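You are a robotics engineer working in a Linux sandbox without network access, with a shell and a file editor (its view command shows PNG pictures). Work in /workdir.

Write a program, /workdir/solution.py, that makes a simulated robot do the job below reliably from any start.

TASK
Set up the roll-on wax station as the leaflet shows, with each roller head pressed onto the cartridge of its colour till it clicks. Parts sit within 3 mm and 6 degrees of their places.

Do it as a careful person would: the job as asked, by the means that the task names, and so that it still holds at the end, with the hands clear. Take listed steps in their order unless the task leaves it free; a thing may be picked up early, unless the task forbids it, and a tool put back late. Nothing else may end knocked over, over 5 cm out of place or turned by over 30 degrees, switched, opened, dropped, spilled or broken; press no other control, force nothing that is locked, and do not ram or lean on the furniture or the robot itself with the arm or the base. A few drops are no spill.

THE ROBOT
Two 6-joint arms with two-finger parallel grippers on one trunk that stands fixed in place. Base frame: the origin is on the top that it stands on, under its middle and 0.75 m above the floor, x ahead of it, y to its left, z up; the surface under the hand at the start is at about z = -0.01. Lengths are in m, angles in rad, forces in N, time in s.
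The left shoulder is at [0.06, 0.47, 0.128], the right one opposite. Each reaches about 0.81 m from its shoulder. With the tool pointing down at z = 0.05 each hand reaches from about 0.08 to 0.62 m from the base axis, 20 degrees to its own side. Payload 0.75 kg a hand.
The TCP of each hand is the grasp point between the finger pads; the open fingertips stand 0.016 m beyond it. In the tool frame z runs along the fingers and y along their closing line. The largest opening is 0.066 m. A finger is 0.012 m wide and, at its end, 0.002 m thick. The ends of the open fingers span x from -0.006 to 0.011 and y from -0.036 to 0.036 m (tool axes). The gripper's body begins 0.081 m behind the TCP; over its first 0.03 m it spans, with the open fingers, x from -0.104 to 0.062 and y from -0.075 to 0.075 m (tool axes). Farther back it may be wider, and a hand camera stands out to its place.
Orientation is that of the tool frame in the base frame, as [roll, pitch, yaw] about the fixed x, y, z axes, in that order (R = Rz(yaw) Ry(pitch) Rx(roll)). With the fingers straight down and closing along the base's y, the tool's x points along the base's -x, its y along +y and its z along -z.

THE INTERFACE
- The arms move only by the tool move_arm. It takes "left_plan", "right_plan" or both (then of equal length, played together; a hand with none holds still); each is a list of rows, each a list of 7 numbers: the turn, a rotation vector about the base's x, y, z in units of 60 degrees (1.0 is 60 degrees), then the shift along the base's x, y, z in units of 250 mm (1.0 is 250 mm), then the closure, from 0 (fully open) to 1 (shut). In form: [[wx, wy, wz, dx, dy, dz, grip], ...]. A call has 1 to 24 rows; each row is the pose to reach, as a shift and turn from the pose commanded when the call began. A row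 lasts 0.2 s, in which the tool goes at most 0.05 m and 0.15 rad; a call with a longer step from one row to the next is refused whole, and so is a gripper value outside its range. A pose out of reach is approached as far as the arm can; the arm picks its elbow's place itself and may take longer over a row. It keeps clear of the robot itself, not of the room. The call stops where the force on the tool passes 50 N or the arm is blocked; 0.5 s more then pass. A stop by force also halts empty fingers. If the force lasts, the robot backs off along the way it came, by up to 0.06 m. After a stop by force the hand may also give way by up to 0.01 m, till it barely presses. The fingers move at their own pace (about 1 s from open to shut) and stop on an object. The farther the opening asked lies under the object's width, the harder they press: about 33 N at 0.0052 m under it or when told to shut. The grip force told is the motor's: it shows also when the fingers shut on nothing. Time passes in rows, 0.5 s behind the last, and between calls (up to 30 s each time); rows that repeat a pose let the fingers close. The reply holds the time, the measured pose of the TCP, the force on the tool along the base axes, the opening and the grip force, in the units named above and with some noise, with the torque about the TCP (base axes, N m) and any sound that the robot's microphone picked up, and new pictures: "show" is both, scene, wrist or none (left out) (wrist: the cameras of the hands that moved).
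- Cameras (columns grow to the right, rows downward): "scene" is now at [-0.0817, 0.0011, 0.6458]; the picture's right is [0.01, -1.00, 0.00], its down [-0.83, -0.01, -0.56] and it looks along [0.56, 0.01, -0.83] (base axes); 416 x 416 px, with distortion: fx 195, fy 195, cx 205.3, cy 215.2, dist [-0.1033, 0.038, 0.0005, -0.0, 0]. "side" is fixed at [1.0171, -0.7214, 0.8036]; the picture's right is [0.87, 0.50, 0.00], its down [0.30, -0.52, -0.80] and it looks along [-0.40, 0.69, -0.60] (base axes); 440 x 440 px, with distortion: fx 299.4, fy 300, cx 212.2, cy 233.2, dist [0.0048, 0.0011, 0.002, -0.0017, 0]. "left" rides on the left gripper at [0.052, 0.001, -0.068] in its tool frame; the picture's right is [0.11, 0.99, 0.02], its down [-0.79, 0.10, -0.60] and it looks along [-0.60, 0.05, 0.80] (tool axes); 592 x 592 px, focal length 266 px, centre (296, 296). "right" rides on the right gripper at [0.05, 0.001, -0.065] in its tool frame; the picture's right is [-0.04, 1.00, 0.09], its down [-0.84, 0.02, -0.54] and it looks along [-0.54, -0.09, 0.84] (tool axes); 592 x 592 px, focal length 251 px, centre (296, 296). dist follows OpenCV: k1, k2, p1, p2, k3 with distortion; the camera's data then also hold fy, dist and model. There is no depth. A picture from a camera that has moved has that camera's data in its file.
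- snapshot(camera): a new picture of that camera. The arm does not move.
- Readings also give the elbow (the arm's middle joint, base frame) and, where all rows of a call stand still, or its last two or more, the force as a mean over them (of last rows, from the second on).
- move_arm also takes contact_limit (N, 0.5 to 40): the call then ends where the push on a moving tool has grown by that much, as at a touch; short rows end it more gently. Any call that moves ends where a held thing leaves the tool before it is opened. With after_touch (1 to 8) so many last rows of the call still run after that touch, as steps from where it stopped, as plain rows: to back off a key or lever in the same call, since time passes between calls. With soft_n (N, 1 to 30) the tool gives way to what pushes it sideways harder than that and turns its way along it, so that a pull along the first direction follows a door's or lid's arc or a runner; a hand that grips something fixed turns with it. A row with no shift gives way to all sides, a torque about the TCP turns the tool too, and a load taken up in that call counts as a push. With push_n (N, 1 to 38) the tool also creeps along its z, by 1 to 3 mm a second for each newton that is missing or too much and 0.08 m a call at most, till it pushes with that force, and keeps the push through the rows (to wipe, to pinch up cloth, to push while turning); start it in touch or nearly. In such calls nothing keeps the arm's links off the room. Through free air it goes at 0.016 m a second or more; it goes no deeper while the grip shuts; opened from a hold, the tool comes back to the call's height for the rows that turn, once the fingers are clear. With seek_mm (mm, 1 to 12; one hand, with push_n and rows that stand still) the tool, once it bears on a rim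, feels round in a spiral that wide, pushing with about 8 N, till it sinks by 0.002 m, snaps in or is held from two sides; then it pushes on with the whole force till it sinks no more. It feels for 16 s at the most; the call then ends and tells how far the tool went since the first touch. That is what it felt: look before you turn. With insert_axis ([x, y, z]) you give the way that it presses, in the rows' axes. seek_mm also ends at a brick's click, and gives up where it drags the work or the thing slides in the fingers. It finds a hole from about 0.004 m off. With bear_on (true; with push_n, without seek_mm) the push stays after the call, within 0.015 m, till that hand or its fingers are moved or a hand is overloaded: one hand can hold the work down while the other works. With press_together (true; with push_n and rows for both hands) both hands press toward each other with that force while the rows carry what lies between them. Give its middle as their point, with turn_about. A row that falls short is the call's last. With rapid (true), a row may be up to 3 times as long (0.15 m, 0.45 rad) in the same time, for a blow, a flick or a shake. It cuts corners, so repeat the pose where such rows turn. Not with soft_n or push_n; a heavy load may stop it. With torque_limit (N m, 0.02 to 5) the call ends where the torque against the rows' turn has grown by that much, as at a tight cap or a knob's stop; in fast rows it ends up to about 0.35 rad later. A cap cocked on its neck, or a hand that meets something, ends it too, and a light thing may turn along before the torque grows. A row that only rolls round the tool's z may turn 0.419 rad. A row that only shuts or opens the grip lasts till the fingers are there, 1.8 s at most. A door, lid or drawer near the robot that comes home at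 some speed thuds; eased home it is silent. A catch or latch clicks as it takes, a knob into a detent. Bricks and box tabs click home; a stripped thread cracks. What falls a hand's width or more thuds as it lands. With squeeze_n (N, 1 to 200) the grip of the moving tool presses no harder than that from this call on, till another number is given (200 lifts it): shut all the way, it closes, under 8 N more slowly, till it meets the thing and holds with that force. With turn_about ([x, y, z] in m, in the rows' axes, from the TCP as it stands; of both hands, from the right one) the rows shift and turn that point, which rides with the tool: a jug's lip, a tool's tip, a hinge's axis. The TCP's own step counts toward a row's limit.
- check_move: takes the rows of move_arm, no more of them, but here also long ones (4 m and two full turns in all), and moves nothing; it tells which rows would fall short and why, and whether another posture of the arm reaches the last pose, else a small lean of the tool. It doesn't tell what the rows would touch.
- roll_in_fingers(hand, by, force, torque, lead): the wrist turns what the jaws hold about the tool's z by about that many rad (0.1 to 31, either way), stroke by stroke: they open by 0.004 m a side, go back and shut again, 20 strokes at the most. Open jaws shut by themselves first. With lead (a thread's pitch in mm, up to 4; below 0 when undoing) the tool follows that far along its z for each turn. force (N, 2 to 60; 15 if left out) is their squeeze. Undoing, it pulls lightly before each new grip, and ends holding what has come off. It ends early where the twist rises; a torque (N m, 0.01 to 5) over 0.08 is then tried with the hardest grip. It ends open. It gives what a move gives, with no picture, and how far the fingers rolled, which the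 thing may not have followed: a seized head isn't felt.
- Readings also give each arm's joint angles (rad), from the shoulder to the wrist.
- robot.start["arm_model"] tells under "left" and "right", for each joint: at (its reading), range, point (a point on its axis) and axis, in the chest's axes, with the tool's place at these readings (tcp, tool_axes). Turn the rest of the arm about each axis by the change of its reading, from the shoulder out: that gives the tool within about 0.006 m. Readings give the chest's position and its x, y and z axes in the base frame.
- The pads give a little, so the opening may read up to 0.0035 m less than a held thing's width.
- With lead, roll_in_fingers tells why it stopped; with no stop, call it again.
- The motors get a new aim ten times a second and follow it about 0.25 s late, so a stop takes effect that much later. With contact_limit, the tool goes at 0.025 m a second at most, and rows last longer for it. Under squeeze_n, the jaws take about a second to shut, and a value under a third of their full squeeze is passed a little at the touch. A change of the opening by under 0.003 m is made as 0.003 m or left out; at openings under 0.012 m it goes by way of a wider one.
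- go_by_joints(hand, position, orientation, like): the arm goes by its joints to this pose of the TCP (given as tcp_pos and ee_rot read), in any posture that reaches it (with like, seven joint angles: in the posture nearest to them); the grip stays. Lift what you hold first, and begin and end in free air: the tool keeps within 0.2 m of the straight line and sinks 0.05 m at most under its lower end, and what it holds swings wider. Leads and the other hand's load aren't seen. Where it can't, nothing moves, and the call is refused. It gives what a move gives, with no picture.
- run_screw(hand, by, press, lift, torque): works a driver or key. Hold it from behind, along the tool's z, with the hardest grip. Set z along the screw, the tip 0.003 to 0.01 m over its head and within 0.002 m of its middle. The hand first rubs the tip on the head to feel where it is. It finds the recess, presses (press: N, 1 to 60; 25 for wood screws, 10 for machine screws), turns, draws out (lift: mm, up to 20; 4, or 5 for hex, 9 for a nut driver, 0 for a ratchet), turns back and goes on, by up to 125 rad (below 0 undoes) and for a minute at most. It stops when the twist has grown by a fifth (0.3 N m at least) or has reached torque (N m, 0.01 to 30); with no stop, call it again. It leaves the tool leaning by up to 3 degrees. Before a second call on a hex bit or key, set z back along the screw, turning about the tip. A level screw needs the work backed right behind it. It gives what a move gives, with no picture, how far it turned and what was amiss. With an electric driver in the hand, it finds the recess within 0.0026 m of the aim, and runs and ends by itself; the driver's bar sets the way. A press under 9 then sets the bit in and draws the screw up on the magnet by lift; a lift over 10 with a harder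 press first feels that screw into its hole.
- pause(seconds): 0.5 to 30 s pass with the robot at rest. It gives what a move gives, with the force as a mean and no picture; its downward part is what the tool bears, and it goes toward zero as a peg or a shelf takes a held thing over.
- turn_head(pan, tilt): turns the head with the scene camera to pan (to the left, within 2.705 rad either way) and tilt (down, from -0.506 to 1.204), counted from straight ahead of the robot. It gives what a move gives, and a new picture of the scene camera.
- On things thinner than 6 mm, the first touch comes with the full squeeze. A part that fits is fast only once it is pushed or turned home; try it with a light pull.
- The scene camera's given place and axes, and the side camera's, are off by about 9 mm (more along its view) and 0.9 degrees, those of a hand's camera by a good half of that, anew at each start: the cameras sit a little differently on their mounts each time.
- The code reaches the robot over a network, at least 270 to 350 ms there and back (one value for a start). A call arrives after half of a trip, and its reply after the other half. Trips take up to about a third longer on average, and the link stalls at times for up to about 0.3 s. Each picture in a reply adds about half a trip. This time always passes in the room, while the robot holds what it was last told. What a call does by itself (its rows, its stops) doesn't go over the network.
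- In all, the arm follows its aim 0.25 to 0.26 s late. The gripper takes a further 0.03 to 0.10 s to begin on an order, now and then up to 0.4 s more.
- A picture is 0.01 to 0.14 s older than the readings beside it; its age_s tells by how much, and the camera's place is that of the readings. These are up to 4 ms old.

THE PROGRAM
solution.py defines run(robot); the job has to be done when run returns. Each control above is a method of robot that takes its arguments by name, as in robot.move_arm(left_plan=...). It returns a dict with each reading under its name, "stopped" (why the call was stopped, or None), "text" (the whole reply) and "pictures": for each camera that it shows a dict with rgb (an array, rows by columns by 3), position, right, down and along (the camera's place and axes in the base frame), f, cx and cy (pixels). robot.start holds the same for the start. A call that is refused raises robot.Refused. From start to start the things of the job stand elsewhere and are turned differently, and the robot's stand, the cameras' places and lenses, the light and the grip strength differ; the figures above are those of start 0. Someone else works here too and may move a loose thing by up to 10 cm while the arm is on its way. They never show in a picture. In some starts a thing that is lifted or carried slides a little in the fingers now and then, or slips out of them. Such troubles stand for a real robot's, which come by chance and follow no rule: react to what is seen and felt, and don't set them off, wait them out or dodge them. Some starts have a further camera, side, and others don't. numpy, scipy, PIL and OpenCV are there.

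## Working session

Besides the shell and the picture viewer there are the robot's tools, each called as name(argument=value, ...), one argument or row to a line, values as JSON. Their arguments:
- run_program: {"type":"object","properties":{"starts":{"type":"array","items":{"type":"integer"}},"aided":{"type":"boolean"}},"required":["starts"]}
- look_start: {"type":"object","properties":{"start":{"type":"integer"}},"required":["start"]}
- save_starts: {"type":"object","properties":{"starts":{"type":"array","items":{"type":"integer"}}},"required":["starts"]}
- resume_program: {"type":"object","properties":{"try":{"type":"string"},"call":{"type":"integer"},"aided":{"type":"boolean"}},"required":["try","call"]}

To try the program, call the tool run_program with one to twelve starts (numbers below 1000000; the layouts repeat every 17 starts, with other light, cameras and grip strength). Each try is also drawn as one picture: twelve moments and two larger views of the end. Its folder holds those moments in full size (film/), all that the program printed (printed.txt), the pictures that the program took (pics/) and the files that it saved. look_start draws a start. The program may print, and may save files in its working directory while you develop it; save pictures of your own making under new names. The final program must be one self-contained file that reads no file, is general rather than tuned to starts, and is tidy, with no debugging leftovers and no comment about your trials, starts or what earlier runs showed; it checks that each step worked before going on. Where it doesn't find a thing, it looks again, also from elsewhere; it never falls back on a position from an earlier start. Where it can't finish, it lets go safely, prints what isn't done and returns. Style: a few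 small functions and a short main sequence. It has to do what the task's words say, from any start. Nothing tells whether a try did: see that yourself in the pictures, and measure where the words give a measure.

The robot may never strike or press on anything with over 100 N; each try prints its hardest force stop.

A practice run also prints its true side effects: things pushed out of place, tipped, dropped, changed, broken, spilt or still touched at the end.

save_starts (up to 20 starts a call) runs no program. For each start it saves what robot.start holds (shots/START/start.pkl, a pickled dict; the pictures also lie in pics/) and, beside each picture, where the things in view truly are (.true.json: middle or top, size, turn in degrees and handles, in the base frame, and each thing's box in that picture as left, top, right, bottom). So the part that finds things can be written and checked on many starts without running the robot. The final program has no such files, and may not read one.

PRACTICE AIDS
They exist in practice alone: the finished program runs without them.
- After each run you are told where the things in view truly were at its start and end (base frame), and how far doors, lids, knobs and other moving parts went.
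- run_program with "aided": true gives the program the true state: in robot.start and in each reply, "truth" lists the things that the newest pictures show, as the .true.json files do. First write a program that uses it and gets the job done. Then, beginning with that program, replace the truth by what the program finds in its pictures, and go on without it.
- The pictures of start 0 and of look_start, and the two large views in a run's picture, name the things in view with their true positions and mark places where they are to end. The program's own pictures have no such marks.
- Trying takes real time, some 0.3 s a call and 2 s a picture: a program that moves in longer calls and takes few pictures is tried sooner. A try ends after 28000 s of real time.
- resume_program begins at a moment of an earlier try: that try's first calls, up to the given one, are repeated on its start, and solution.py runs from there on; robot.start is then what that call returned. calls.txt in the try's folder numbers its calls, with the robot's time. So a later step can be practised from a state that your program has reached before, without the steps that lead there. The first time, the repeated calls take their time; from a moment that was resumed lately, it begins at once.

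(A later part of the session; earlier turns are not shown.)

```bash
cd /workdir; cat src/f_*.py src/g_*.py
```

```text
# ---------------------------------------------------------------- finding the things

HEAD_OF = {"yellow": "wide head", "pink": "medium head", "green": "narrow head"}
BOARD, VOXEL = 7.5 * MM, 3.75 * MM
AREA = np.array([[0.02, -0.66], [0.76, 0.66]])
DIRECTIONS = np.float32([(turn(Z * yaw * DEG) @ turn(Y * tilt * DEG))[:3, 2] for tilt, yaws in (
    (0, [0]), (90, range(0, 180, 15)), (45, range(0, 360, 45))) for yaw in yaws])
ROBOT = [block((130, 110), -20, 700, at=(-15, 0))] + [
    block((foot, foot), z0, z1, (top, top), (60, y))
    for y in (-470, 470) for foot, z0, z1, top in ((204, -20, 12, 204), (195, 12, 50, 130), (130, 50, 150, 110))]


class Part:
    def __init__(self, model, scale, colour=None):
        self.kind, self.colour, self.scale = model.split()[-1], colour, scale
        self.name = f"{colour} {self.kind}" if colour else self.kind
        self.shape = Shape(*MODELS[model], scale)
        self.enough = 0.45 if model == "cover" else 0.58          # share of its outline that proves it there
        self.pose = self.last_seen = self.holder = self.place = None
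        self.fitted = False

    def at(self, x, y, z):
        """The pose of a point of the part's drawing."""
        return self.pose @ shift(np.array([x, y, z]) * MM * self.scale - self.shape.middle)

    def home(self):
        return self.holder.at(*self.place, SEATS[self.kind][0]) @ shift(self.shape.middle)

    def depth(self):
        return SEATS[self.kind][1] * MM * self.scale

    def lose(self, pose):
        self.pose, self.last_seen, self.fitted = None, pose, False

    def solids(self):
        return [] if self.pose is None else [faces(apply(self.pose, c)) for c in self.shape.blocks]


def edge_volume(views, colour, grid):
    """For each voxel and each of the DIRECTIONS: in what share of the views an edge runs there."""
    points = np.float32(grid.reshape(len(grid), -1, 3))
    votes, count = np.zeros((grid.size // 3, len(DIRECTIONS)), np.float32), 2.0
    for view in views:
        free = cv2.resize(np.float32(view.free), view.rgb.shape[1::-1])[..., None]
        planes = cv2.remap(np.dstack([view.edges(colour) * free, free]), view.pixels(points), None, cv2.INTER_NEAREST)
        planes = planes.reshape(-1, 4)
        lit = np.flatnonzero(planes[:, 0])
        normals, count = planes[lit, :3], count + planes[:, 3:]
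        votes[lit] += np.maximum(norm(normals, axis=1, keepdims=True) - 3 * abs(normals @ DIRECTIONS.T), 0)
    volume = np.uint8(255 * votes / count).reshape(*grid.shape[:3], -1)
    return volume - np.minimum(volume, uniform_filter(volume, (7, 7, 7, 1)))


def lattice(area, heights):
    return np.stack(np.meshgrid(*(np.arange(*ends, VOXEL) for ends in area.T), heights, indexing="ij"), -1)


def find_dock(views):
    """The purple dock, and with it the scale of the kit."""
    plane = lattice(AREA, [0.03])[:, :, 0]
    seen = np.array([view.shows(plane) for view in views])
    purple = (seen * [view.sample(plane, view.tinted("purple")) for view in views]).sum(0) / (seen.sum(0) + 2)
    patches = np.uint8(purple > 0.5 * cv2.blur(purple, (25, 25)).max())
    outlines = cv2.findContours(patches, cv2.RETR_EXTERNAL, cv2.CHAIN_APPROX_SIMPLE)[0]
    if not outlines:
        raise Trouble("the dock is not in sight")
    a, b, c, _ = cv2.boxPoints(cv2.minAreaRect(max(outlines, key=cv2.contourArea)))[:, ::-1] * VOXEL + AREA[0]
    length = max(a - b, c - b, key=norm)
    pose, scale = frame([*(a + c) / 2, 0.02], Z, [*length * -np.sign(length[1]), 0]), 0.96
    for step, reaches in ((0.03, (12, 12, 8, 4, 2)), (0.012, (3, 2)), (0.005, (2, 1)), (0.002, (1, 1))):
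        trials = [(s, *fit(Shape(*MODELS["dock"], s), pose, views, (), reaches)) for s in scale + step * np.arange(-2, 3)]
        scale, pose, found, count = max(trials, key=lambda t: t[2].sum() / t[3].sum())
    if found.sum() < 0.4 * count.sum():
        raise Trouble("the purple thing in sight does not look like the dock")
    dock = Part("dock", scale)
    dock.pose = pose
    return dock


def bay_colours(dock, views):
    """The colour that belongs in each bay, from the dots in front of the bays."""
    dots = np.array([[dock.at(x + dx, -44, 40)[:3, 3] for dx in (-2, 0, 2)] for x, _ in BAYS])
    votes = {colour: sum((view.shows(dots) & (view.sample(dots, view.tinted(colour)) > 0)).sum(1) for view in views)
             for colour in HEAD_OF}
    LOG("dots", votes)  #DEV
    return max(itertools.permutations(HEAD_OF), key=lambda order: sum(votes[c][i] for i, c in enumerate(order)))


def find_leaflet(views, matches, table):
    """A wedge round the leaflet, from the printed features that rise above the table behind the dock."""
    poses, rays = sight_lines(views, matches)
    eyes, rays = poses[..., :3, 3], unit(rays)
    normal, span = np.cross(*rays), eyes[1] - eyes[0]
    points = eyes[0] + rays[0] * (dot(np.cross(span, rays[1]), normal) / (dot(normal, normal) + 1e-12))[:, None]
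    points = apply(inv(table), points[(norm(normal, axis=1) > 0.1) & (abs(dot(span, unit(normal))) < 2 * MM)])
    points = points[(abs(points - [0, 0.25, 0.18]) < [0.5, 0.13, 0.16]).all(1)]
    if len(points) < 20:
        raise Trouble("the leaflet is not in sight")
    a, b, c = np.random.default_rng(0).choice(points, (3, 200))
    normals = unit(np.cross(b - a, c - a))
    near = (abs(points @ normals.T - dot(a, normals)) < 3 * MM) & (abs(normals[:, 1]) > 0.5)
    on = points[near[:, near.sum(0).argmax()]]
    skew, lean, foot = np.linalg.lstsq(np.c_[on[:, 0], on[:, 2], np.ones(len(on))], on[:, 1])[0]
    left, right = np.percentile(on[:, 0], [0.5, 99.5])
    height, middle = on[:, 2].max() + 0.02, (left + right) / 2
    width = max(right - left, 0.84 - (right - left)) / MM
    stand = table @ frame([middle, foot + skew * middle + lean * height, 0], Z, [1, skew, 0])
    return apply(stand, block((width, 2 * abs(lean) * height / MM + 10), 0, height / MM, (width, 10)))


def resting_turns(kind):
    """The ways a part can stand or lie on a flat top, then those in which it can lean on something."""
    leans = [(0, 0), (90, 0), (0, 90), (180, 0)] + [(109, 0)] * (kind == "head")
    level = [turn(Z * yaw * DEG) @ turn(X * a * DEG) @ turn(Y * b * DEG)
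             for a, b in leans + [(11, 0), (0, 10)] for yaw in range(0, 360 if a % 180 or b else 180, 9)]
    tipped = [turn(Z * yaw * DEG) @ turn(X * tilt * DEG) @ turn(Z * spin * DEG) for tilt in range(12, 130, 12)
              for spin in range(0, 180, 30 if tilt < 30 else 15) for yaw in range(0, 360, 12)]
    return level, tipped


def guesses(shape, turns, volume, origin, per_place):
    """Poses, turned in one of these ways, at which a shape matches a volume of edge evidence; best first."""
    seeds = np.argwhere(cv2.dilate(volume[:, :, 4:].max((2, 3)), np.ones((13, 13))) > 35)
    seeds = np.vstack([np.c_[seeds, np.full(len(seeds), level)] for level in (0, 2)])
    padded = np.ascontiguousarray(np.pad(volume.T, [(0, 0)] + [(18, 18)] * 3))
    strides, found, given = np.array(padded.strides[::-1]), [], []
    surface, starts = shape.points + shape.radius * unit(shape.face_a + shape.face_b), (seeds + 18) @ strides[:3]
    for R in turns if len(seeds) else ():
        rest = shift(-Z * apply(R, shape.corners)[:, 2].min()) @ R
        cells = np.c_[np.round(apply(rest, surface) / VOXEL), abs(apply(R, shape.along) @ DIRECTIONS.T).argmax(1)]
        in_sight = np.maximum(shape.face_a @ R[2, :3], shape.face_b @ R[2, :3]) > -0.3
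        cells, best = cells[in_sight].astype(int) @ strides, np.arange(len(seeds))
        for some, keep in ((cells[::1 + len(cells) // 25], 400), (cells, 20)):
            scores = padded.take(starts[best] + some[:, None]).sum(0) / len(some) ** 0.5
            top = np.argpartition(-scores, min(keep, len(best) - 1))[:keep]
            best, scores = best[top], scores[top]
        found += [(score, shift(origin + seed * VOXEL) @ rest) for score, seed in zip(scores, seeds[best])]
    for _, T in sorted(found, key=lambda pair: -pair[0]):
        near = [P for P in given if norm(T[:3, 3] - P[:3, 3]) < 0.025]
        if len(near) < per_place and not any(norm(T[:3, 3] - P[:3, 3]) < 0.01 and T[:3, 2] @ P[:3, 2] > 0.93
                                     and abs(T[:3, 0] @ P[:3, 0]) > 0.93 for P in near):
            given.append(T)
            yield T


def open_end_down(shape, pose, views, solids):
    """A cover's pose with its foot at the open end, which looks less milky than the sides next to it."""
    options = np.array([turn(Y * quarter * np.pi / 2) for quarter in range(4)])
    borders = 1.0 * (shape.face_a @ options[:, :3, 2].T < -0.9) - (shape.face_b @ options[:, :3, 2].T < -0.9)
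    pairs, steps, count = apply(pose, shape.points - np.array([shape.face_b, shape.face_a]) * 6 * MM), 0, 10
    for view in views:
        ray = unit(shape.points - apply(inv(pose), view.eye))
        a, b = dot(ray, shape.face_a), dot(ray, shape.face_b)
        seen = ((a * b > 0) & (np.minimum(abs(a), abs(b)) > 0.3) & view.shows(pairs).all(0)
                & ~hidden(pairs[0], view.eye[None], solids) & (norm(view.eye - pose[:3, 3]) < 0.45))
        milky = view.sample(pairs, cv2.blur(view.rgb, (3, 3))) @ [-0.9, 0.05, 1.05]
        steps, count = steps + np.clip(milky[0] - milky[1], -10, 10) * seen @ borders, count + seen @ abs(borders)
    return pose @ options[np.argmin(steps / count - 2 * (pose @ options)[:, 2, 2])]


class Scene:
    """What is known of the things on the table."""

    def __init__(self, arms, views, matches):
        self.arms, self.dock, self.stale = arms, find_dock(views), False
        scale = self.dock.scale
        board = self.dock.at(0, 0, 0)
        self.table = board @ shift(-Z * BOARD)
        self.tops = [apply(self.table, block((3000, 3000), -200, 0)), apply(board, block((840, 300), -50, 0) * scale)]
        self.racks = [apply(board, block(size, 0, 14, at=at) * scale)
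                      for size, at in (((262, 44), (273, 70)), ((96, 40), (-349, -60)))]
        self.leaflet = find_leaflet(views, matches, self.table)
        self.parts = ([Part(model, scale, colour) for colour, head in HEAD_OF.items() for model in ("cartridge", head)]
                      + [Part(model, scale) for model in ["warmer"] * 3 + ["carton"] + ["cover"] * 3])

    def standing(self, but=None):
        return [part for part in [self.dock] + self.parts if part.pose is not None and part is not but]

    def blocks(self, but=None):
        return ROBOT + self.racks + [self.leaflet] + [apply(p.pose, c) for p in self.standing(but) for c in p.shape.blocks]

    def obstacles(self, but):
        return np.float32([faces(c) for c in self.tops + self.blocks(but)] + [faces(self.leaflet) - [0, 0, 0, 0.008]])

    def opaque(self, but):
        held = [apply(arm.load(), c) for arm in self.arms if arm.held not in (None, but) for c in arm.held.shape.blocks]
        return ([faces(c) for c in self.racks + [self.leaflet] + held]
                + [solid for part in self.standing(but) if part.kind != "cover" for solid in part.solids()])

    def fit(self, part, pose, views, **options):
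        """Fit a part in the nearest views that show it: its pose, and what share of its outline is there."""
        solids, middle = self.opaque(part), pose[:3, 3]
        near = sorted(views, key=lambda v: norm(v.eye - middle) / (0.05 + v.shows(apply(pose, part.shape.corners)).mean()))
        pose, found, count = fit(part.shape, pose, near[:10], solids, **options)
        return pose, found.sum() / (count.sum() + 20)

    def search(self, views, area=AREA):
        """Look for the parts whose places are not known, anywhere in an area and turned in any way."""
        grid = lattice(area, self.table[2, 3] + VOXEL * np.arange(33))
        for colour, group in itertools.groupby([p for p in self.parts if p.pose is None], lambda p: p.colour):
            volume = edge_volume(views, colour, grid)
            lit = volume.max(3) > 10
            for _, alike in itertools.groupby(group, lambda p: p.kind):
                volume[lit] *= np.hstack([clearance(some, [faces(c) for c in self.blocks()], 5 * MM) > 4 * MM
                                          for some in np.array_split(grid[lit], 20)])[:, None]
                self.volume = volume  #DEV
                self.assign(list(alike), views, volume, grid[0, 0, 0])

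    def assign(self, parts, views, volume, origin):
        """Give parts that are all alike the best of the guessed poses that the pictures bear out."""
        first = parts[0]
        for turns in resting_turns(first.kind):
            poses, fits = guesses(first.shape, turns, volume, origin, 40 if first.colour else 4), []
            for count in (30, 30, 60):
                fits += [self.identify(first, T, views) for T in itertools.islice(poses, count)]
                for pose, share in sorted(fits, key=lambda pair: -pair[1]):
                    if share > first.enough and clearance(pose[:3, 3], [faces(c) for c in self.blocks()]) > 8 * MM:
                        parts[0].share, parts[0].tries = share, len(fits)  #DEV
                        parts[0].pose, parts = pose, parts[1:]
                        if not parts:
                            return

    def identify(self, part, guess, views):
        pose, share = self.fit(part, guess, views)
        if part.kind == "cover" and share > 0.3:
            pose = open_end_down(part.shape, pose, views, self.opaque(part))
        if part.kind == "carton" and pose[2, 2] < 0:
            pose = pose @ turn(X * np.pi)
        return self.fit(part, pose, views) if share > 0.3 else (pose, share)


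# ---------------------------------------------------------------- planning

HAND = [block((58, 150), -115, -81, at=(-4, 0)), block((50, 44), -140, -82, at=(-83, 0)),
        block((26, 20), -95, -64, at=(51, 0)), block((70, 56), -200, -115)]
LIMBS = {1: fill(block((110, 90), 150, 335, at=(35, 0)), 0.05), 2: fill(block((60, 80), -25, 325), 0.04)}
CAMERA = np.array([0.051, 0, -0.067])
PINCH, TIPS = np.array([2, 0, 10]) * MM, np.array([[-5, 0, 16], [10, 0, 16]]) * MM
SLACK, BACK_OFF, LIFT = 0.016, 0.06, 0.05
# How far down the fingertips may reach on each part, as heights in mm.
GRIP_HEIGHTS = {"carton": [74, 40], "warmer": [82, 40], "cartridge": [87.5, 42], "head": [3], "cover": [34, 15]}
DETOUR = 2          # cost of putting a part down on its way
Grip = namedtuple("Grip", "tool width cost")        # tool: the tool's pose in the part's frame
Move = namedtuple("Move", "arm grip target cost")
random = np.random.default_rng(0)


@functools.cache
def hand_points(opening):
    gaps = [0.007, 0.015] * 2 + [0.018] * len(HAND)
    return np.vstack([fill(c, gap) for c, gap in zip(fingers(min(opening, FULLY_OPEN)) + HAND, gaps)])


def room(arm, q, on_tool, solids):
    """The clearance of an arm, and of points that ride on its tool, at each row of joint angles."""
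    frames = arm.base() @ chain(q)
    return np.min([clearance(points @ frames[i, :, :3, :3].swapaxes(1, 2) + frames[i, :, None, :3, 3], solids).min(1)
                   for i, points in [*LIMBS.items(), (5, on_tool)]], 0)


@functools.cache
def grips(part):
    """All the ways to hold a part: by its broad faces or its narrow ones, with the hand at any angle."""
    found, solids, heights = [], [faces(c) for c in part.shape.blocks], GRIP_HEIGHTS[part.kind]
    for height, shy, axis, angle in itertools.product(heights, (0, 3.5), (Y, -Y, X, -X), np.arange(0, 360, 6) * DEG):
        along, width = turn(axis * angle)[:3, 2], abs(axis) @ part.shape.size
        tool = frame(-along * shy * MM, along, np.cross(axis, along)) @ shift(-PINCH)
        tool[2, 3] += height * MM * part.scale - part.shape.middle[2] - apply(tool, TIPS)[:, 2].min()
        if (width < FULLY_OPEN + 0.5 * MM and (not shy or axis[0] and part.colour)
                and clearance(apply(tool, hand_points(width + SLACK)), solids).min() > -0.5 * MM):
            found.append(Grip(tool, width, 2 * abs(axis[0]) + heights.index(height) + 0.3 * shy))
    return found


def grip_costs(arm, part, pose, solids, lift=LIFT):
    """For each grip, how awkward it is for the arm to take or leave the part at a pose; inf if it cannot."""
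    tools = pose @ np.array([grip.tool for grip in grips(part)])
    stops = [tools @ shift(-Z * BACK_OFF * s) for s in (0, 0.4, 1)] + [shift(Z * lift * s) @ tools for s in (0.4, 1)]
    q, costs = arm.joints(np.stack(stops, 1)), np.full(len(tools), np.inf)
    for i in np.flatnonzero(in_range(q).all(1) & (tools[:, 2, 2] < -0.4) & (np.ptp(q, axis=1).max(1) < 1.5)):
        gap = room(arm, q[i], hand_points(grips(part)[i].width + SLACK), solids).min()
        if gap > 1 * MM:
            strain = 0.05 / (0.05 + np.minimum(q[i] - LOWEST, HIGHEST - q[i]).min())
            lever = norm(apply(tools[i], PINCH)[:2] - pose[:2, 3])
            costs[i] = grips(part)[i].cost + 4 * (1 + tools[i, 2, 2]) + 6 * MM / (gap + MM) + strain + lever / 0.04
    return costs


def fitting_costs(arm, part, home, solids):
    """Like grip_costs, for the part's place: held by its broad faces, with the camera looking down its side."""
    apt = [grip.width == part.shape.size[1] and abs(apply(grip.tool, CAMERA)[0]) > part.shape.size[0] / 2 + 0.012
           and grip.tool[2, 2] < -0.6 for grip in grips(part)]
    return grip_costs(arm, part, home, solids, part.depth() + 0.03) + np.where(apt, 0, np.inf)


def cheapest(part, takes, leaves):
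    """The best move, from the costs of taking {arm: costs} and of leaving [(arm, target, costs)]."""
    moves = [Move(arm, grips(part)[np.argmin(takes[arm] + costs)], target, np.min(takes[arm] + costs))
             for arm, target, costs in leaves]
    return min(moves, key=lambda move: move.cost)


def free_spots(scene, part, lean):
    """Poses, tipped by so many quarter turns, in which the part could be put down well clear of everything."""
    others, body = np.float32([faces(c) for c in scene.blocks(part)]), fill(part.shape.blocks[0], 0.015)
    for *spot, yaw in np.random.default_rng(0).uniform([-0.38, -0.24, 0], [0.38, 0.13, 2 * np.pi], (8000, 3)):
        rest = turn(Z * yaw) @ turn(lean * np.pi / 2)
        corners = apply(rest, part.shape.corners)
        beyond = (abs(corners[:, :2] + spot) - np.array([0.42, 0.15]) * part.scale).max(1)
        if beyond.max() < -0.008 or beyond.min() > 0.008:
            pose = scene.table @ shift([*spot, BOARD * (beyond[0] < 0) - corners[:, 2].min()]) @ rest
            if pose[0, 3] > 0.13 and clearance(apply(pose, body), others).min() > 0.02:
                yield pose


def takes_and_fits(scene, part):
    """The costs of taking a part where it is, and of fitting it in its place either way round."""
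    solids, homes = scene.obstacles(part), [part.home(), part.home() @ turn(Z * np.pi)]
    return ({arm: grip_costs(arm, part, part.pose, solids) for arm in scene.arms},
            [(arm, home, fitting_costs(arm, part, home, solids)) for arm in scene.arms for home in homes])


def direct_move(scene, part):
    return cheapest(part, *takes_and_fits(scene, part))


def plan_move(scene, part):
    """The next move for a part: straight to its place if that is handy, else to a better spot on the table."""
    solids, (takes, fits) = scene.obstacles(part), takes_and_fits(scene, part)
    best = direct = cheapest(part, takes, fits)
    if direct.cost > min(c.min() for _, _, c in fits) + min(c.min() for c in takes.values()) + DETOUR + 1:
        leans = [(0 * X, 120)] + [(X, 80), (Y, 30)] * int(part.pose[2, 2] < 0.9)
        spots = [(T, {arm: grip_costs(arm, part, T, solids) for arm in scene.arms})
                 for lean, count in leans for T in itertools.islice(free_spots(scene, part, lean), count)]
        leaves = fits
        for _ in leans:
            onward = [DETOUR + cheapest(part, there, leaves).cost for _, there in spots]
            leaves = fits + [(arm, T, there[arm] + cost) for (T, there), cost in zip(spots, onward) for arm in there]
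        best = cheapest(part, takes, leaves)
    if best.cost == np.inf:
        raise Trouble("neither hand can get at it")
    return best, best.cost == direct.cost


def riding(arm):
    """Points of the hand and of what it holds, in the tool frame."""
    if not arm.held:
        return hand_points(arm.opening)
    return np.vstack([hand_points(arm.width)] + [apply(arm.in_hand, fill(c, 0.012)) for c in arm.held.shape.blocks])


def plan_retreat(scene, arm):
    """A pose in free air, straight up with a part in the hand and straight back without."""
    way = Z if arm.held else -arm.tool()[:3, 2]
    tools = np.array([shift(way * length) @ arm.tool() for length in np.arange(0, 0.13, 0.01)])
    q = arm.joints(tools)
    count = 1 + np.cumprod(in_range(q[1:], 0.1)).sum()
    return tools[np.minimum(room(arm, q[:count], riding(arm), scene.obstacles(None)), 0.03).argmax()]


def plan_put_down(scene, arm):
    """A free spot for the part in the hand, upright if the grip allows."""
    solids = scene.obstacles(None)
    for lean in (0 * X, X, -X, Y, -Y, 2 * X):
        for spot in free_spots(scene, arm.held, lean):
            q = arm.joints(np.array([spot, shift(Z * LIFT) @ spot]) @ inv(arm.in_hand))
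            if in_range(q).all() and room(arm, q, hand_points(arm.width + SLACK), solids).min() > 0:
                return spot
    raise Trouble("there is no spot to put it down")


def plan_way(scene, arm, goal):
    """A curve in joint space from where the arm is to the goal that keeps clear of everything."""
    on_tool, solids, start, s = riding(arm), scene.obstacles(None), arm.goal, np.linspace(0, 1, 50)
    if not (in_range(goal, 0.1) and room(arm, goal[None], on_tool, solids)[0] > 0):
        raise Trouble(f"the {arm.side} arm cannot get there")
    for attempt in range(400):
        size = min(attempt / 60, 1)
        knots = np.linspace(start, goal, 4)
        knots[1:3] += size * (random.normal(0, 0.25, (2, 6)) - np.outer(random.random(2), [0, 0.8, 0.3, 0, -0.6, 0]))
        knots[1:3] += min(attempt, 1) * np.outer(random.random(2) * [-1, 1], goal - start) / 3
        way = BPoly(knots[:, None], [0, 1])
        q = way(s)
        if in_range(q, 0.11).all():
            gaps = room(arm, q, on_tool, solids)
            if (gaps > np.minimum(0.025, np.minimum(gaps[0] + 0.06 * s, gaps[-1] + 0.06 * s[::-1])) - 2 * MM).all():
                return way
    raise Trouble(f"there is no clear way for the {arm.side} arm")


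def plan_look(scene, arm, point, earlier, distance):
    """Joint angles for a close look at a point, from another side than the earlier views."""
    turns = Rotation.from_rotvec(random.normal(0, 0.45, (600, 3)) * [1, 1, 0]) * Rotation.from_rotvec(np.outer(random.uniform(-np.pi, np.pi, 600), Z))
    tools = np.tile(shift(point), (600, 1, 1))
    tools[:, :3, :3] = turns.as_matrix() * [-1, 1, -1]
    tools[:, :3, 3] -= dot(tools[:, :3, :3], random.uniform([0, 0, distance], [0.03, 0, distance + 0.06], (600, 1, 3)))
    q, eyes = arm.joints(tools), tools[:, :3, :3] @ CAMERA + tools[:, :3, 3]
    alike = sum(np.exp(6 * (unit(eyes - point) @ unit(view.eye - point) - 1)) for view in earlier)
    costs = 4 * alike + 0.5 * abs(q - arm.goal).max(1) + 8 * norm(eyes - point, axis=1) + 3 * hidden(eyes, point + 0.04 * unit(eyes - point), scene.opaque(None))
    solids = scene.obstacles(None)
    for i in np.argsort(costs):
        if in_range(q[i]) and tools[i, 2, 3] > 0.135 and room(arm, q[i:i + 1], hand_points(arm.opening), solids)[0] > 0.03:
            return q[i]
    raise Trouble(f"the {arm.side} hand cannot get a look at it")
```

```bash
cd /workdir; cat src/h_*.py src/i_*.py
```

```text
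# ---------------------------------------------------------------- keeping track of the things

def travel(scene, arm, goal):
    """Move an arm through free air, once the other one is out of the way."""
    for other in scene.arms:
        if other is not arm:
            park(scene, other)
    arm.bias = np.zeros(6)
    arm.follow(plan_way(scene, arm, goal))


def park(scene, arm):
    if abs(arm.goal - station(arm, PARK)).max() > 0.05:
        arm.follow(plan_way(scene, arm, station(arm, PARK)))


def look(scene, arm, point, count=1, views=(), distance=0.11):
    views = list(views)
    for _ in range(count):
        travel(scene, arm, plan_look(scene, arm, point, views, distance))
        views.append(View(arm))
    return views


def nearest_arm(scene, point):
    return min(scene.arms, key=lambda arm: norm(point - SHOULDERS[arm.side]))


def best_fit(scene, part, views, trials, about):
    """The best fit from (pose, doubt) trials, with its share of outline found; the first is favoured."""
    solids, fits = scene.opaque(part), []
    for pose, doubt in trials:
        reaches = (6, 4, 3, 2, 1, 1) if fits else (3, 2, 1, 1)
        pose, found, count = fit(part.shape, pose, views, solids, reaches, doubt, about)
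        fits.append(((found.sum() + 2) / (count.sum() + 4) - 0.06 * bool(fits), pose))
    share, pose = max(fits, key=lambda pair: pair[0])
    LOG("  fit", part.name, difference(np.eye(4), inv(about) @ pose @ inv(trials[0][0]) @ about) / U, f"{fits[0][0]:.2f} {share:.2f}", count, pic=(views[-1], part, pose))  #DEV
    return pose, share


def confirm(scene, part, views):
    """Measure a standing or lying thing anew; tell whether it is still about where it was."""
    trials = [(part.pose, (0.7, 0.7, 0.4, 0.15, 0.15, 0.7)), (part.pose, (5, 5, 0.4, 0.15, 0.15, 5))]
    pose, share = best_fit(scene, part, views, trials, shift(part.pose[:3, 3]))
    if share > 0.8 * part.enough:
        part.pose = pose
    return part.pose is pose


def move_station(scene, before):
    """What is fitted goes along with the dock."""
    for part in scene.parts:
        if part.fitted:
            part.pose = scene.dock.pose @ inv(before) @ part.pose


def track_dock(scene, views):
    before = scene.dock.pose
    scene.stale = not confirm(scene, scene.dock, views)
    if scene.stale:
        raise Trouble("the dock is not where it was seen")
    move_station(scene, before)


def review(scene, view):
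    """Give up the places of loose parts that a close picture should show and does not."""
    for part in scene.standing(scene.dock):
        if not part.fitted and norm(part.pose[:3, 3] - view.eye) < 0.3:
            _, found, count = fit(part.shape, part.pose, [view], scene.opaque(part), (2, 1, 1), (1,) * 6)
            if count[0] > 40 and found[0] < 0.5 * part.enough * count[0]:
                LOG("REVIEW lost", part.name, found / count, count, pic=(view, part, part.pose))  #DEV
                part.lose(part.pose)


def search_table(scene):
    """Photograph the whole table again, and find the dock and all loose parts anew."""
    views, before = [], scene.dock.pose
    LOG("SEARCH TABLE")  #DEV
    for arm, numbers in itertools.product(scene.arms, SURVEY):
        with contextlib.suppress(Trouble):
            travel(scene, arm, station(arm, numbers + random.uniform(-1, 1, 6) * [1, 1, 0, 4, 4, 15]))
            views.append(View(arm))
    scene.dock.pose, scene.stale = find_dock(views).pose, False
    move_station(scene, before)
    for part in scene.standing(scene.dock):
        if not part.fitted and not confirm(scene, part, views):
            part.lose(part.pose)
    KEEP("table", scene, views)  #DEV
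    scene.search(views)


def search_nearby(scene):
    """Look for each part that has just gone missing round the place where it was last seen."""
    for part in scene.parts:
        if part.pose is None and part.last_seen is not None:
            point = part.last_seen[:3, 3] * [1, 1, 0] + Z * 0.04
            views = look(scene, nearest_arm(scene, point), point, 8, distance=0.17)
            KEEP("near", scene, views)  #DEV
            scene.search(views, np.clip(point[:2] + [[-0.22], [0.22]], *AREA))
            LOG("SEARCH NEAR", part.name, point, part.pose is not None and (part.pose[:3, 3], part.pose[2, :3], part.share))  #DEV
        part.last_seen = None


def in_place(scene, arm, part):
    """Look whether a part sits in its place in the station."""
    views = look(scene, arm, apply(part.home(), Z * part.shape.size[2] / 2), 2)
    track_dock(scene, views)
    home = part.home()
    pose, share = best_fit(scene, part, views, [(home, (1.5, 1.5, 2, 0.4, 0.4, 2)), (home, (3, 3, 5, 2, 2, 5))],
                           home @ shift(Z * part.shape.size[2] / 2))
    LOG("IN PLACE", part.name, difference(np.eye(4), inv(home) @ pose) / U)  #DEV
    if share > 0.8 * part.enough:
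        part.pose = pose
    return part.pose is pose and all(apart(home, pose) < [2.8 * MM, 5 * DEG])


# ---------------------------------------------------------------- handling the parts

SQUEEZE = {"carton": 12, "cover": 12}       # N; the other parts are sturdy


def measure_in_hand(scene, arm):
    """Measure how the part sits in the fingers, where it may have slid."""
    part, view = arm.held, View(arm)
    pose, pinch = view.tool @ arm.in_hand, view.tool @ shift(PINCH)
    slides = [pinch @ shift([x, 0, z]) @ turn(Y * angle) @ inv(pinch)
              for x, z, angle in itertools.product((0, -0.007, 0.007), (0, 0.008), (0, -0.15, 0.15))]
    trials = [(pose, (0.7, 0.5, 0.7, 0.5, 1, 0.4))] + [(T @ pose, (6, 0.7, 6, 0.7, 8, 0.7)) for T in slides]
    pose, share = best_fit(scene, part, [view], trials, pinch)
    if share < 0.6 * part.enough:
        raise Trouble("it cannot be made out in the fingers")
    arm.in_hand = inv(view.tool) @ pose
    return view


def grasp(scene, part, arm, grip, views):
    """Close in on a part, making sure on the way that it is still there, and shut the fingers on it."""
    arm.opening = min(grip.width + SLACK, FULLY_OPEN)
    travel(scene, arm, arm.joints(part.pose @ grip.tool @ shift(-Z * BACK_OFF)))
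    nearest = apply(inv(grip.tool), part.shape.corners)[:, 2].min()
    arm.line(part.pose @ grip.tool @ shift(Z * max(nearest - 0.02, -BACK_OFF)))
    view = View(arm)
    if not (confirm(scene, part, [view]) and confirm(scene, part, views + [view])):
        part.lose(part.pose)
        raise Trouble("it is no longer where it was seen")
    tool = part.pose @ grip.tool
    arm.line(tool @ shift(Z * max(nearest - 0.02, -BACK_OFF)))
    arm.settle(0.5 * MM + (arm.opening - grip.width) / 12, tries=8)
    arm.line(tool, 0.2)
    arm.settle(1 * MM)
    LOG("at grip", difference(tool, arm.tool()) / U)  #DEV
    arm.grip(0, SQUEEZE.get(part.kind, 200))
    arm.width = float(arm.read("grip_width"))
    LOG("gripped", arm.width, round(grip.width, 4), arm.read("grasp_force"), difference(tool, arm.tool()) / U)  #DEV
    if not -4.5 * MM < arm.width - grip.width < 3 * MM or apart(tool, arm.tool())[0] > 7 * MM:
        part.lose(part.pose)
        raise Trouble(f"the fingers missed it and shut to {arm.width / MM:.0f} mm")
    arm.in_hand = moved(np.eye(4), difference(np.eye(4), inv(arm.tool()) @ tool) * [1, 0, 1, 0, 1, 0]) @ inv(grip.tool)
    arm.held, arm.clicked, part.pose = part, False, None


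def let_go(arm):
    """Stop pressing, open the fingers a little and draw them back."""
    arm.take_stock()
    arm.line(shift(-Z * MM) @ arm.tool(), rows=2)
    arm.held.pose, arm.held = arm.load(), None
    arm.grip(arm.width + SLACK * 0.8)
    arm.line(arm.tool() @ shift(-Z * BACK_OFF), 0.3)
    arm.opening = FULLY_OPEN


def height_over(arm, pose):
    return (inv(pose) @ arm.load())[2, 3]


def put_down(scene, arm, spot):
    part = arm.held
    travel(scene, arm, arm.joints(shift(Z * LIFT) @ spot @ inv(arm.in_hand)))
    for height in (0.012, -0.003):
        measure_in_hand(scene, arm)
        arm.carry(shift(Z * height) @ spot, 0.15)
    LOG("put down", difference(spot, arm.load()) / U, arm.read("wrist_force"))  #DEV
    if apart(spot, arm.load())[0] > 8 * MM:
        raise Trouble("something is in the way where it was to be put down")
    let_go(arm)
    part.pose = spot


def tap(arm, mouth):
    """Lower the part lightly onto the mouth of its seat; tell how far it sank in."""
    arm.carry(mouth @ shift(Z * 3 * MM), 0.2)
    arm.settle(0.6 * MM, apply(arm.in_hand, -arm.held.shape.middle))
    arm.carry(mouth @ shift(-Z * 6 * MM), 0.06)
    return -height_over(arm, mouth)


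def push_home(arm, home):
    """Slide the part down to its floor, or press a head ever harder till it clicks; tell if that worked."""
    head = arm.held.kind == "head"
    home = shift((arm.load() - home)[:3, 3] * [1, 1, 0]) @ home
    arm.carry(home, 0.15)
    for force in range(10, 71, 6) if head else (3, 6, 9, 12):
        arm.carry(home, force=-Z * force, rows=3)
        LOG("push", force, FOOT(arm, home), arm.read("wrist_force"), *STIFF(arm))  #DEV
        done = arm.clicked if head else height_over(arm, home) < 1.5 * MM
        if done or norm(arm.read("wrist_force")) > 41:
            break
    arm.carry(home, rows=1 + force // 6)
    return done or head and arm.clicked


def insert(scene, arm, target):
    """Tap the part on its seat, in a slowly widening pattern, till it goes in; then push it home."""
    part, pushes = arm.held, 0
    travel(scene, arm, arm.joints(shift(Z * (part.depth() + 0.028)) @ target @ inv(arm.in_hand)))
    way_round = turn(Z * np.pi * (target[:3, 0] @ part.home()[:3, 0] < 0))
    for count in range(30):
        track_dock(scene, [measure_in_hand(scene, arm)])
        aside = 0.35 * MM * max(count - 2, 0) ** 0.5 * turn(Z * 2.4 * count)[:3, 0]
        mouth = part.home() @ way_round @ shift(aside + Z * part.depth())
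        sunk = tap(arm, mouth)
        LOG("TAP", part.kind, count, aside[:2] / MM, FOOT(arm, mouth @ shift(-aside)), arm.read("wrist_force"))  #DEV
        if sunk > (2 - 0.1 * count if part.kind == "head" else 3) * MM:
            if push_home(arm, part.home() @ way_round):
                return let_go(arm)
            pushes += 1
        arm.carry(mouth @ shift(Z * 6 * MM))
        if pushes == 4:
            break
    raise Trouble("it does not go home" if pushes else "it does not go into its seat")


def advance(scene, part):
    """Take a part once: to its place if a hand can do that, else to a handier spot on the table."""
    move, direct = plan_move(scene, part)
    LOG("=====", part.name, move.arm.side, "direct" if direct else f"relay {move.target[:2, 3]}", f"cost {move.cost:.1f} width {move.grip.width:.3f} tilt", np.arccos(-np.array([part.pose, move.target])[:, 2, :3] @ move.grip.tool[:3, 2]) / DEG)  #DEV
    views = look(scene, move.arm, part.pose[:3, 3])
    review(scene, views[0])
    if any(other.last_seen is not None for other in scene.parts):
        return
    grasp(scene, part, move.arm, move.grip, views)
    move.arm.carry(shift(Z * LIFT) @ move.arm.load())
    measure_in_hand(scene, move.arm)
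    (insert if direct else put_down)(scene, move.arm, move.target)
    part.fitted = direct and in_place(scene, move.arm, part)


def recover(scene, arm):
    """After trouble: get the hand clear and empty, with what it still holds put down in a free spot."""
    part = arm.held
    if part and arm.read("grip_width") < arm.width / 2:
        part.lose(arm.load())
        part = arm.held = None
    if not part and arm.opening == 0:
        arm.grip(arm.read("grip_width") + SLACK)
    if part or arm.opening < FULLY_OPEN or arm.tool()[2, 3] < 0.13:
        arm.take_stock()
        arm.line(plan_retreat(scene, arm), 0.3)
    if part:
        put_down(scene, arm, plan_put_down(scene, arm))
    arm.opening = FULLY_OPEN


# ---------------------------------------------------------------- the job

def clear_hands(scene):
    for arm in scene.arms:
        for _ in range(4):
            try:
                recover(scene, arm)
                break
            except Trouble as trouble:
                print(f"Freeing the {arm.side} hand: {trouble}.")
                LOG("TROUBLE recover", trouble)  #DEV


def choose(scene, name, holder, place, failures):
    """The loose part of that name to go on with, searched for if need be."""
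    search_nearby(scene)
    alike = [part for part in scene.parts if part.name == name and not part.fitted]
    if scene.stale or all(part.pose is None for part in alike):
        search_table(scene)
    for part in alike:
        part.holder, part.place = holder, place
    alike = [part for part in alike if part.pose is not None]
    if not alike:
        raise Trouble("it is nowhere in sight")
    return min(alike, key=lambda part: min(direct_move(scene, part).cost, 15) + 4 * failures.count(part))


def install(scene, name, holder, place=(0, 0)):
    """Bring a part of that name to a place on its holder, and return it once it is seen to sit there."""
    failures = []
    for _ in range(10):
        part = None
        try:
            part = choose(scene, name, holder, place, failures)
            advance(scene, part)
            if part.fitted:
                return part
        except Trouble as trouble:
            print(f"The {name}: {trouble}.")
            LOG("TROUBLE", name, trouble)  #DEV
            failures.append(part)
            clear_hands(scene)
            if failures.count(None) > 2 or any(arm.held for arm in scene.arms):
                break
    raise Trouble(f"the {name} could not be fitted")


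def far_bay_first(scene, kind):
    """The bays, from the end that is away from the parts, so that no hand reaches over fitted ones."""
    side = sum(apply(inv(scene.dock.pose), part.pose[:3, 3])[0] for part in scene.standing() if part.kind == kind)
    return sorted(BAYS, key=lambda bay: bay[0] * side)


def assemble(scene, colours):
    """The leaflet's steps, in their order."""
    install(scene, "carton", scene.dock, SLOT)
    warmers = {bay: install(scene, "warmer", scene.dock, bay) for bay in far_bay_first(scene, "warmer")}
    cartridges = {bay: install(scene, f"{colours[bay]} cartridge", warmers[bay]) for bay in far_bay_first(scene, "cartridge")}
    for bay in far_bay_first(scene, "head"):
        install(scene, f"{colours[bay]} head", cartridges[bay])
    for bay in far_bay_first(scene, "cover"):
        install(scene, "cover", warmers[bay])


def run(robot):
    arms, scene = [Arm(robot, side) for side in SHOULDERS], None
    CLOCK[0] = arms  #DEV
    try:
        views = survey(arms)
        matches = match_features(views)
        calibrate(arms, views, matches)
        dump((arms, views, matches, None), "survey.pkl")  #DEV
        scene = Scene(arms, views, matches)
        scene.search(views)
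        scene.volume = None; dump(scene, "scene.pkl"); LOG("found", [round(getattr(p, "share", 0) * 100) for p in scene.parts])  #DEV
        assemble(scene, dict(zip(BAYS, bay_colours(scene.dock, views))))
        print("The wax station is set up.")
    except Trouble as trouble:
        left = ", ".join(part.name for part in scene.parts if not part.fitted) if scene else "all parts"
        print(f"Not finished: {trouble}. Not fitted: {left}.")
    for arm in arms if scene else ():
        with contextlib.suppress(Trouble):
            park(scene, arm)
```

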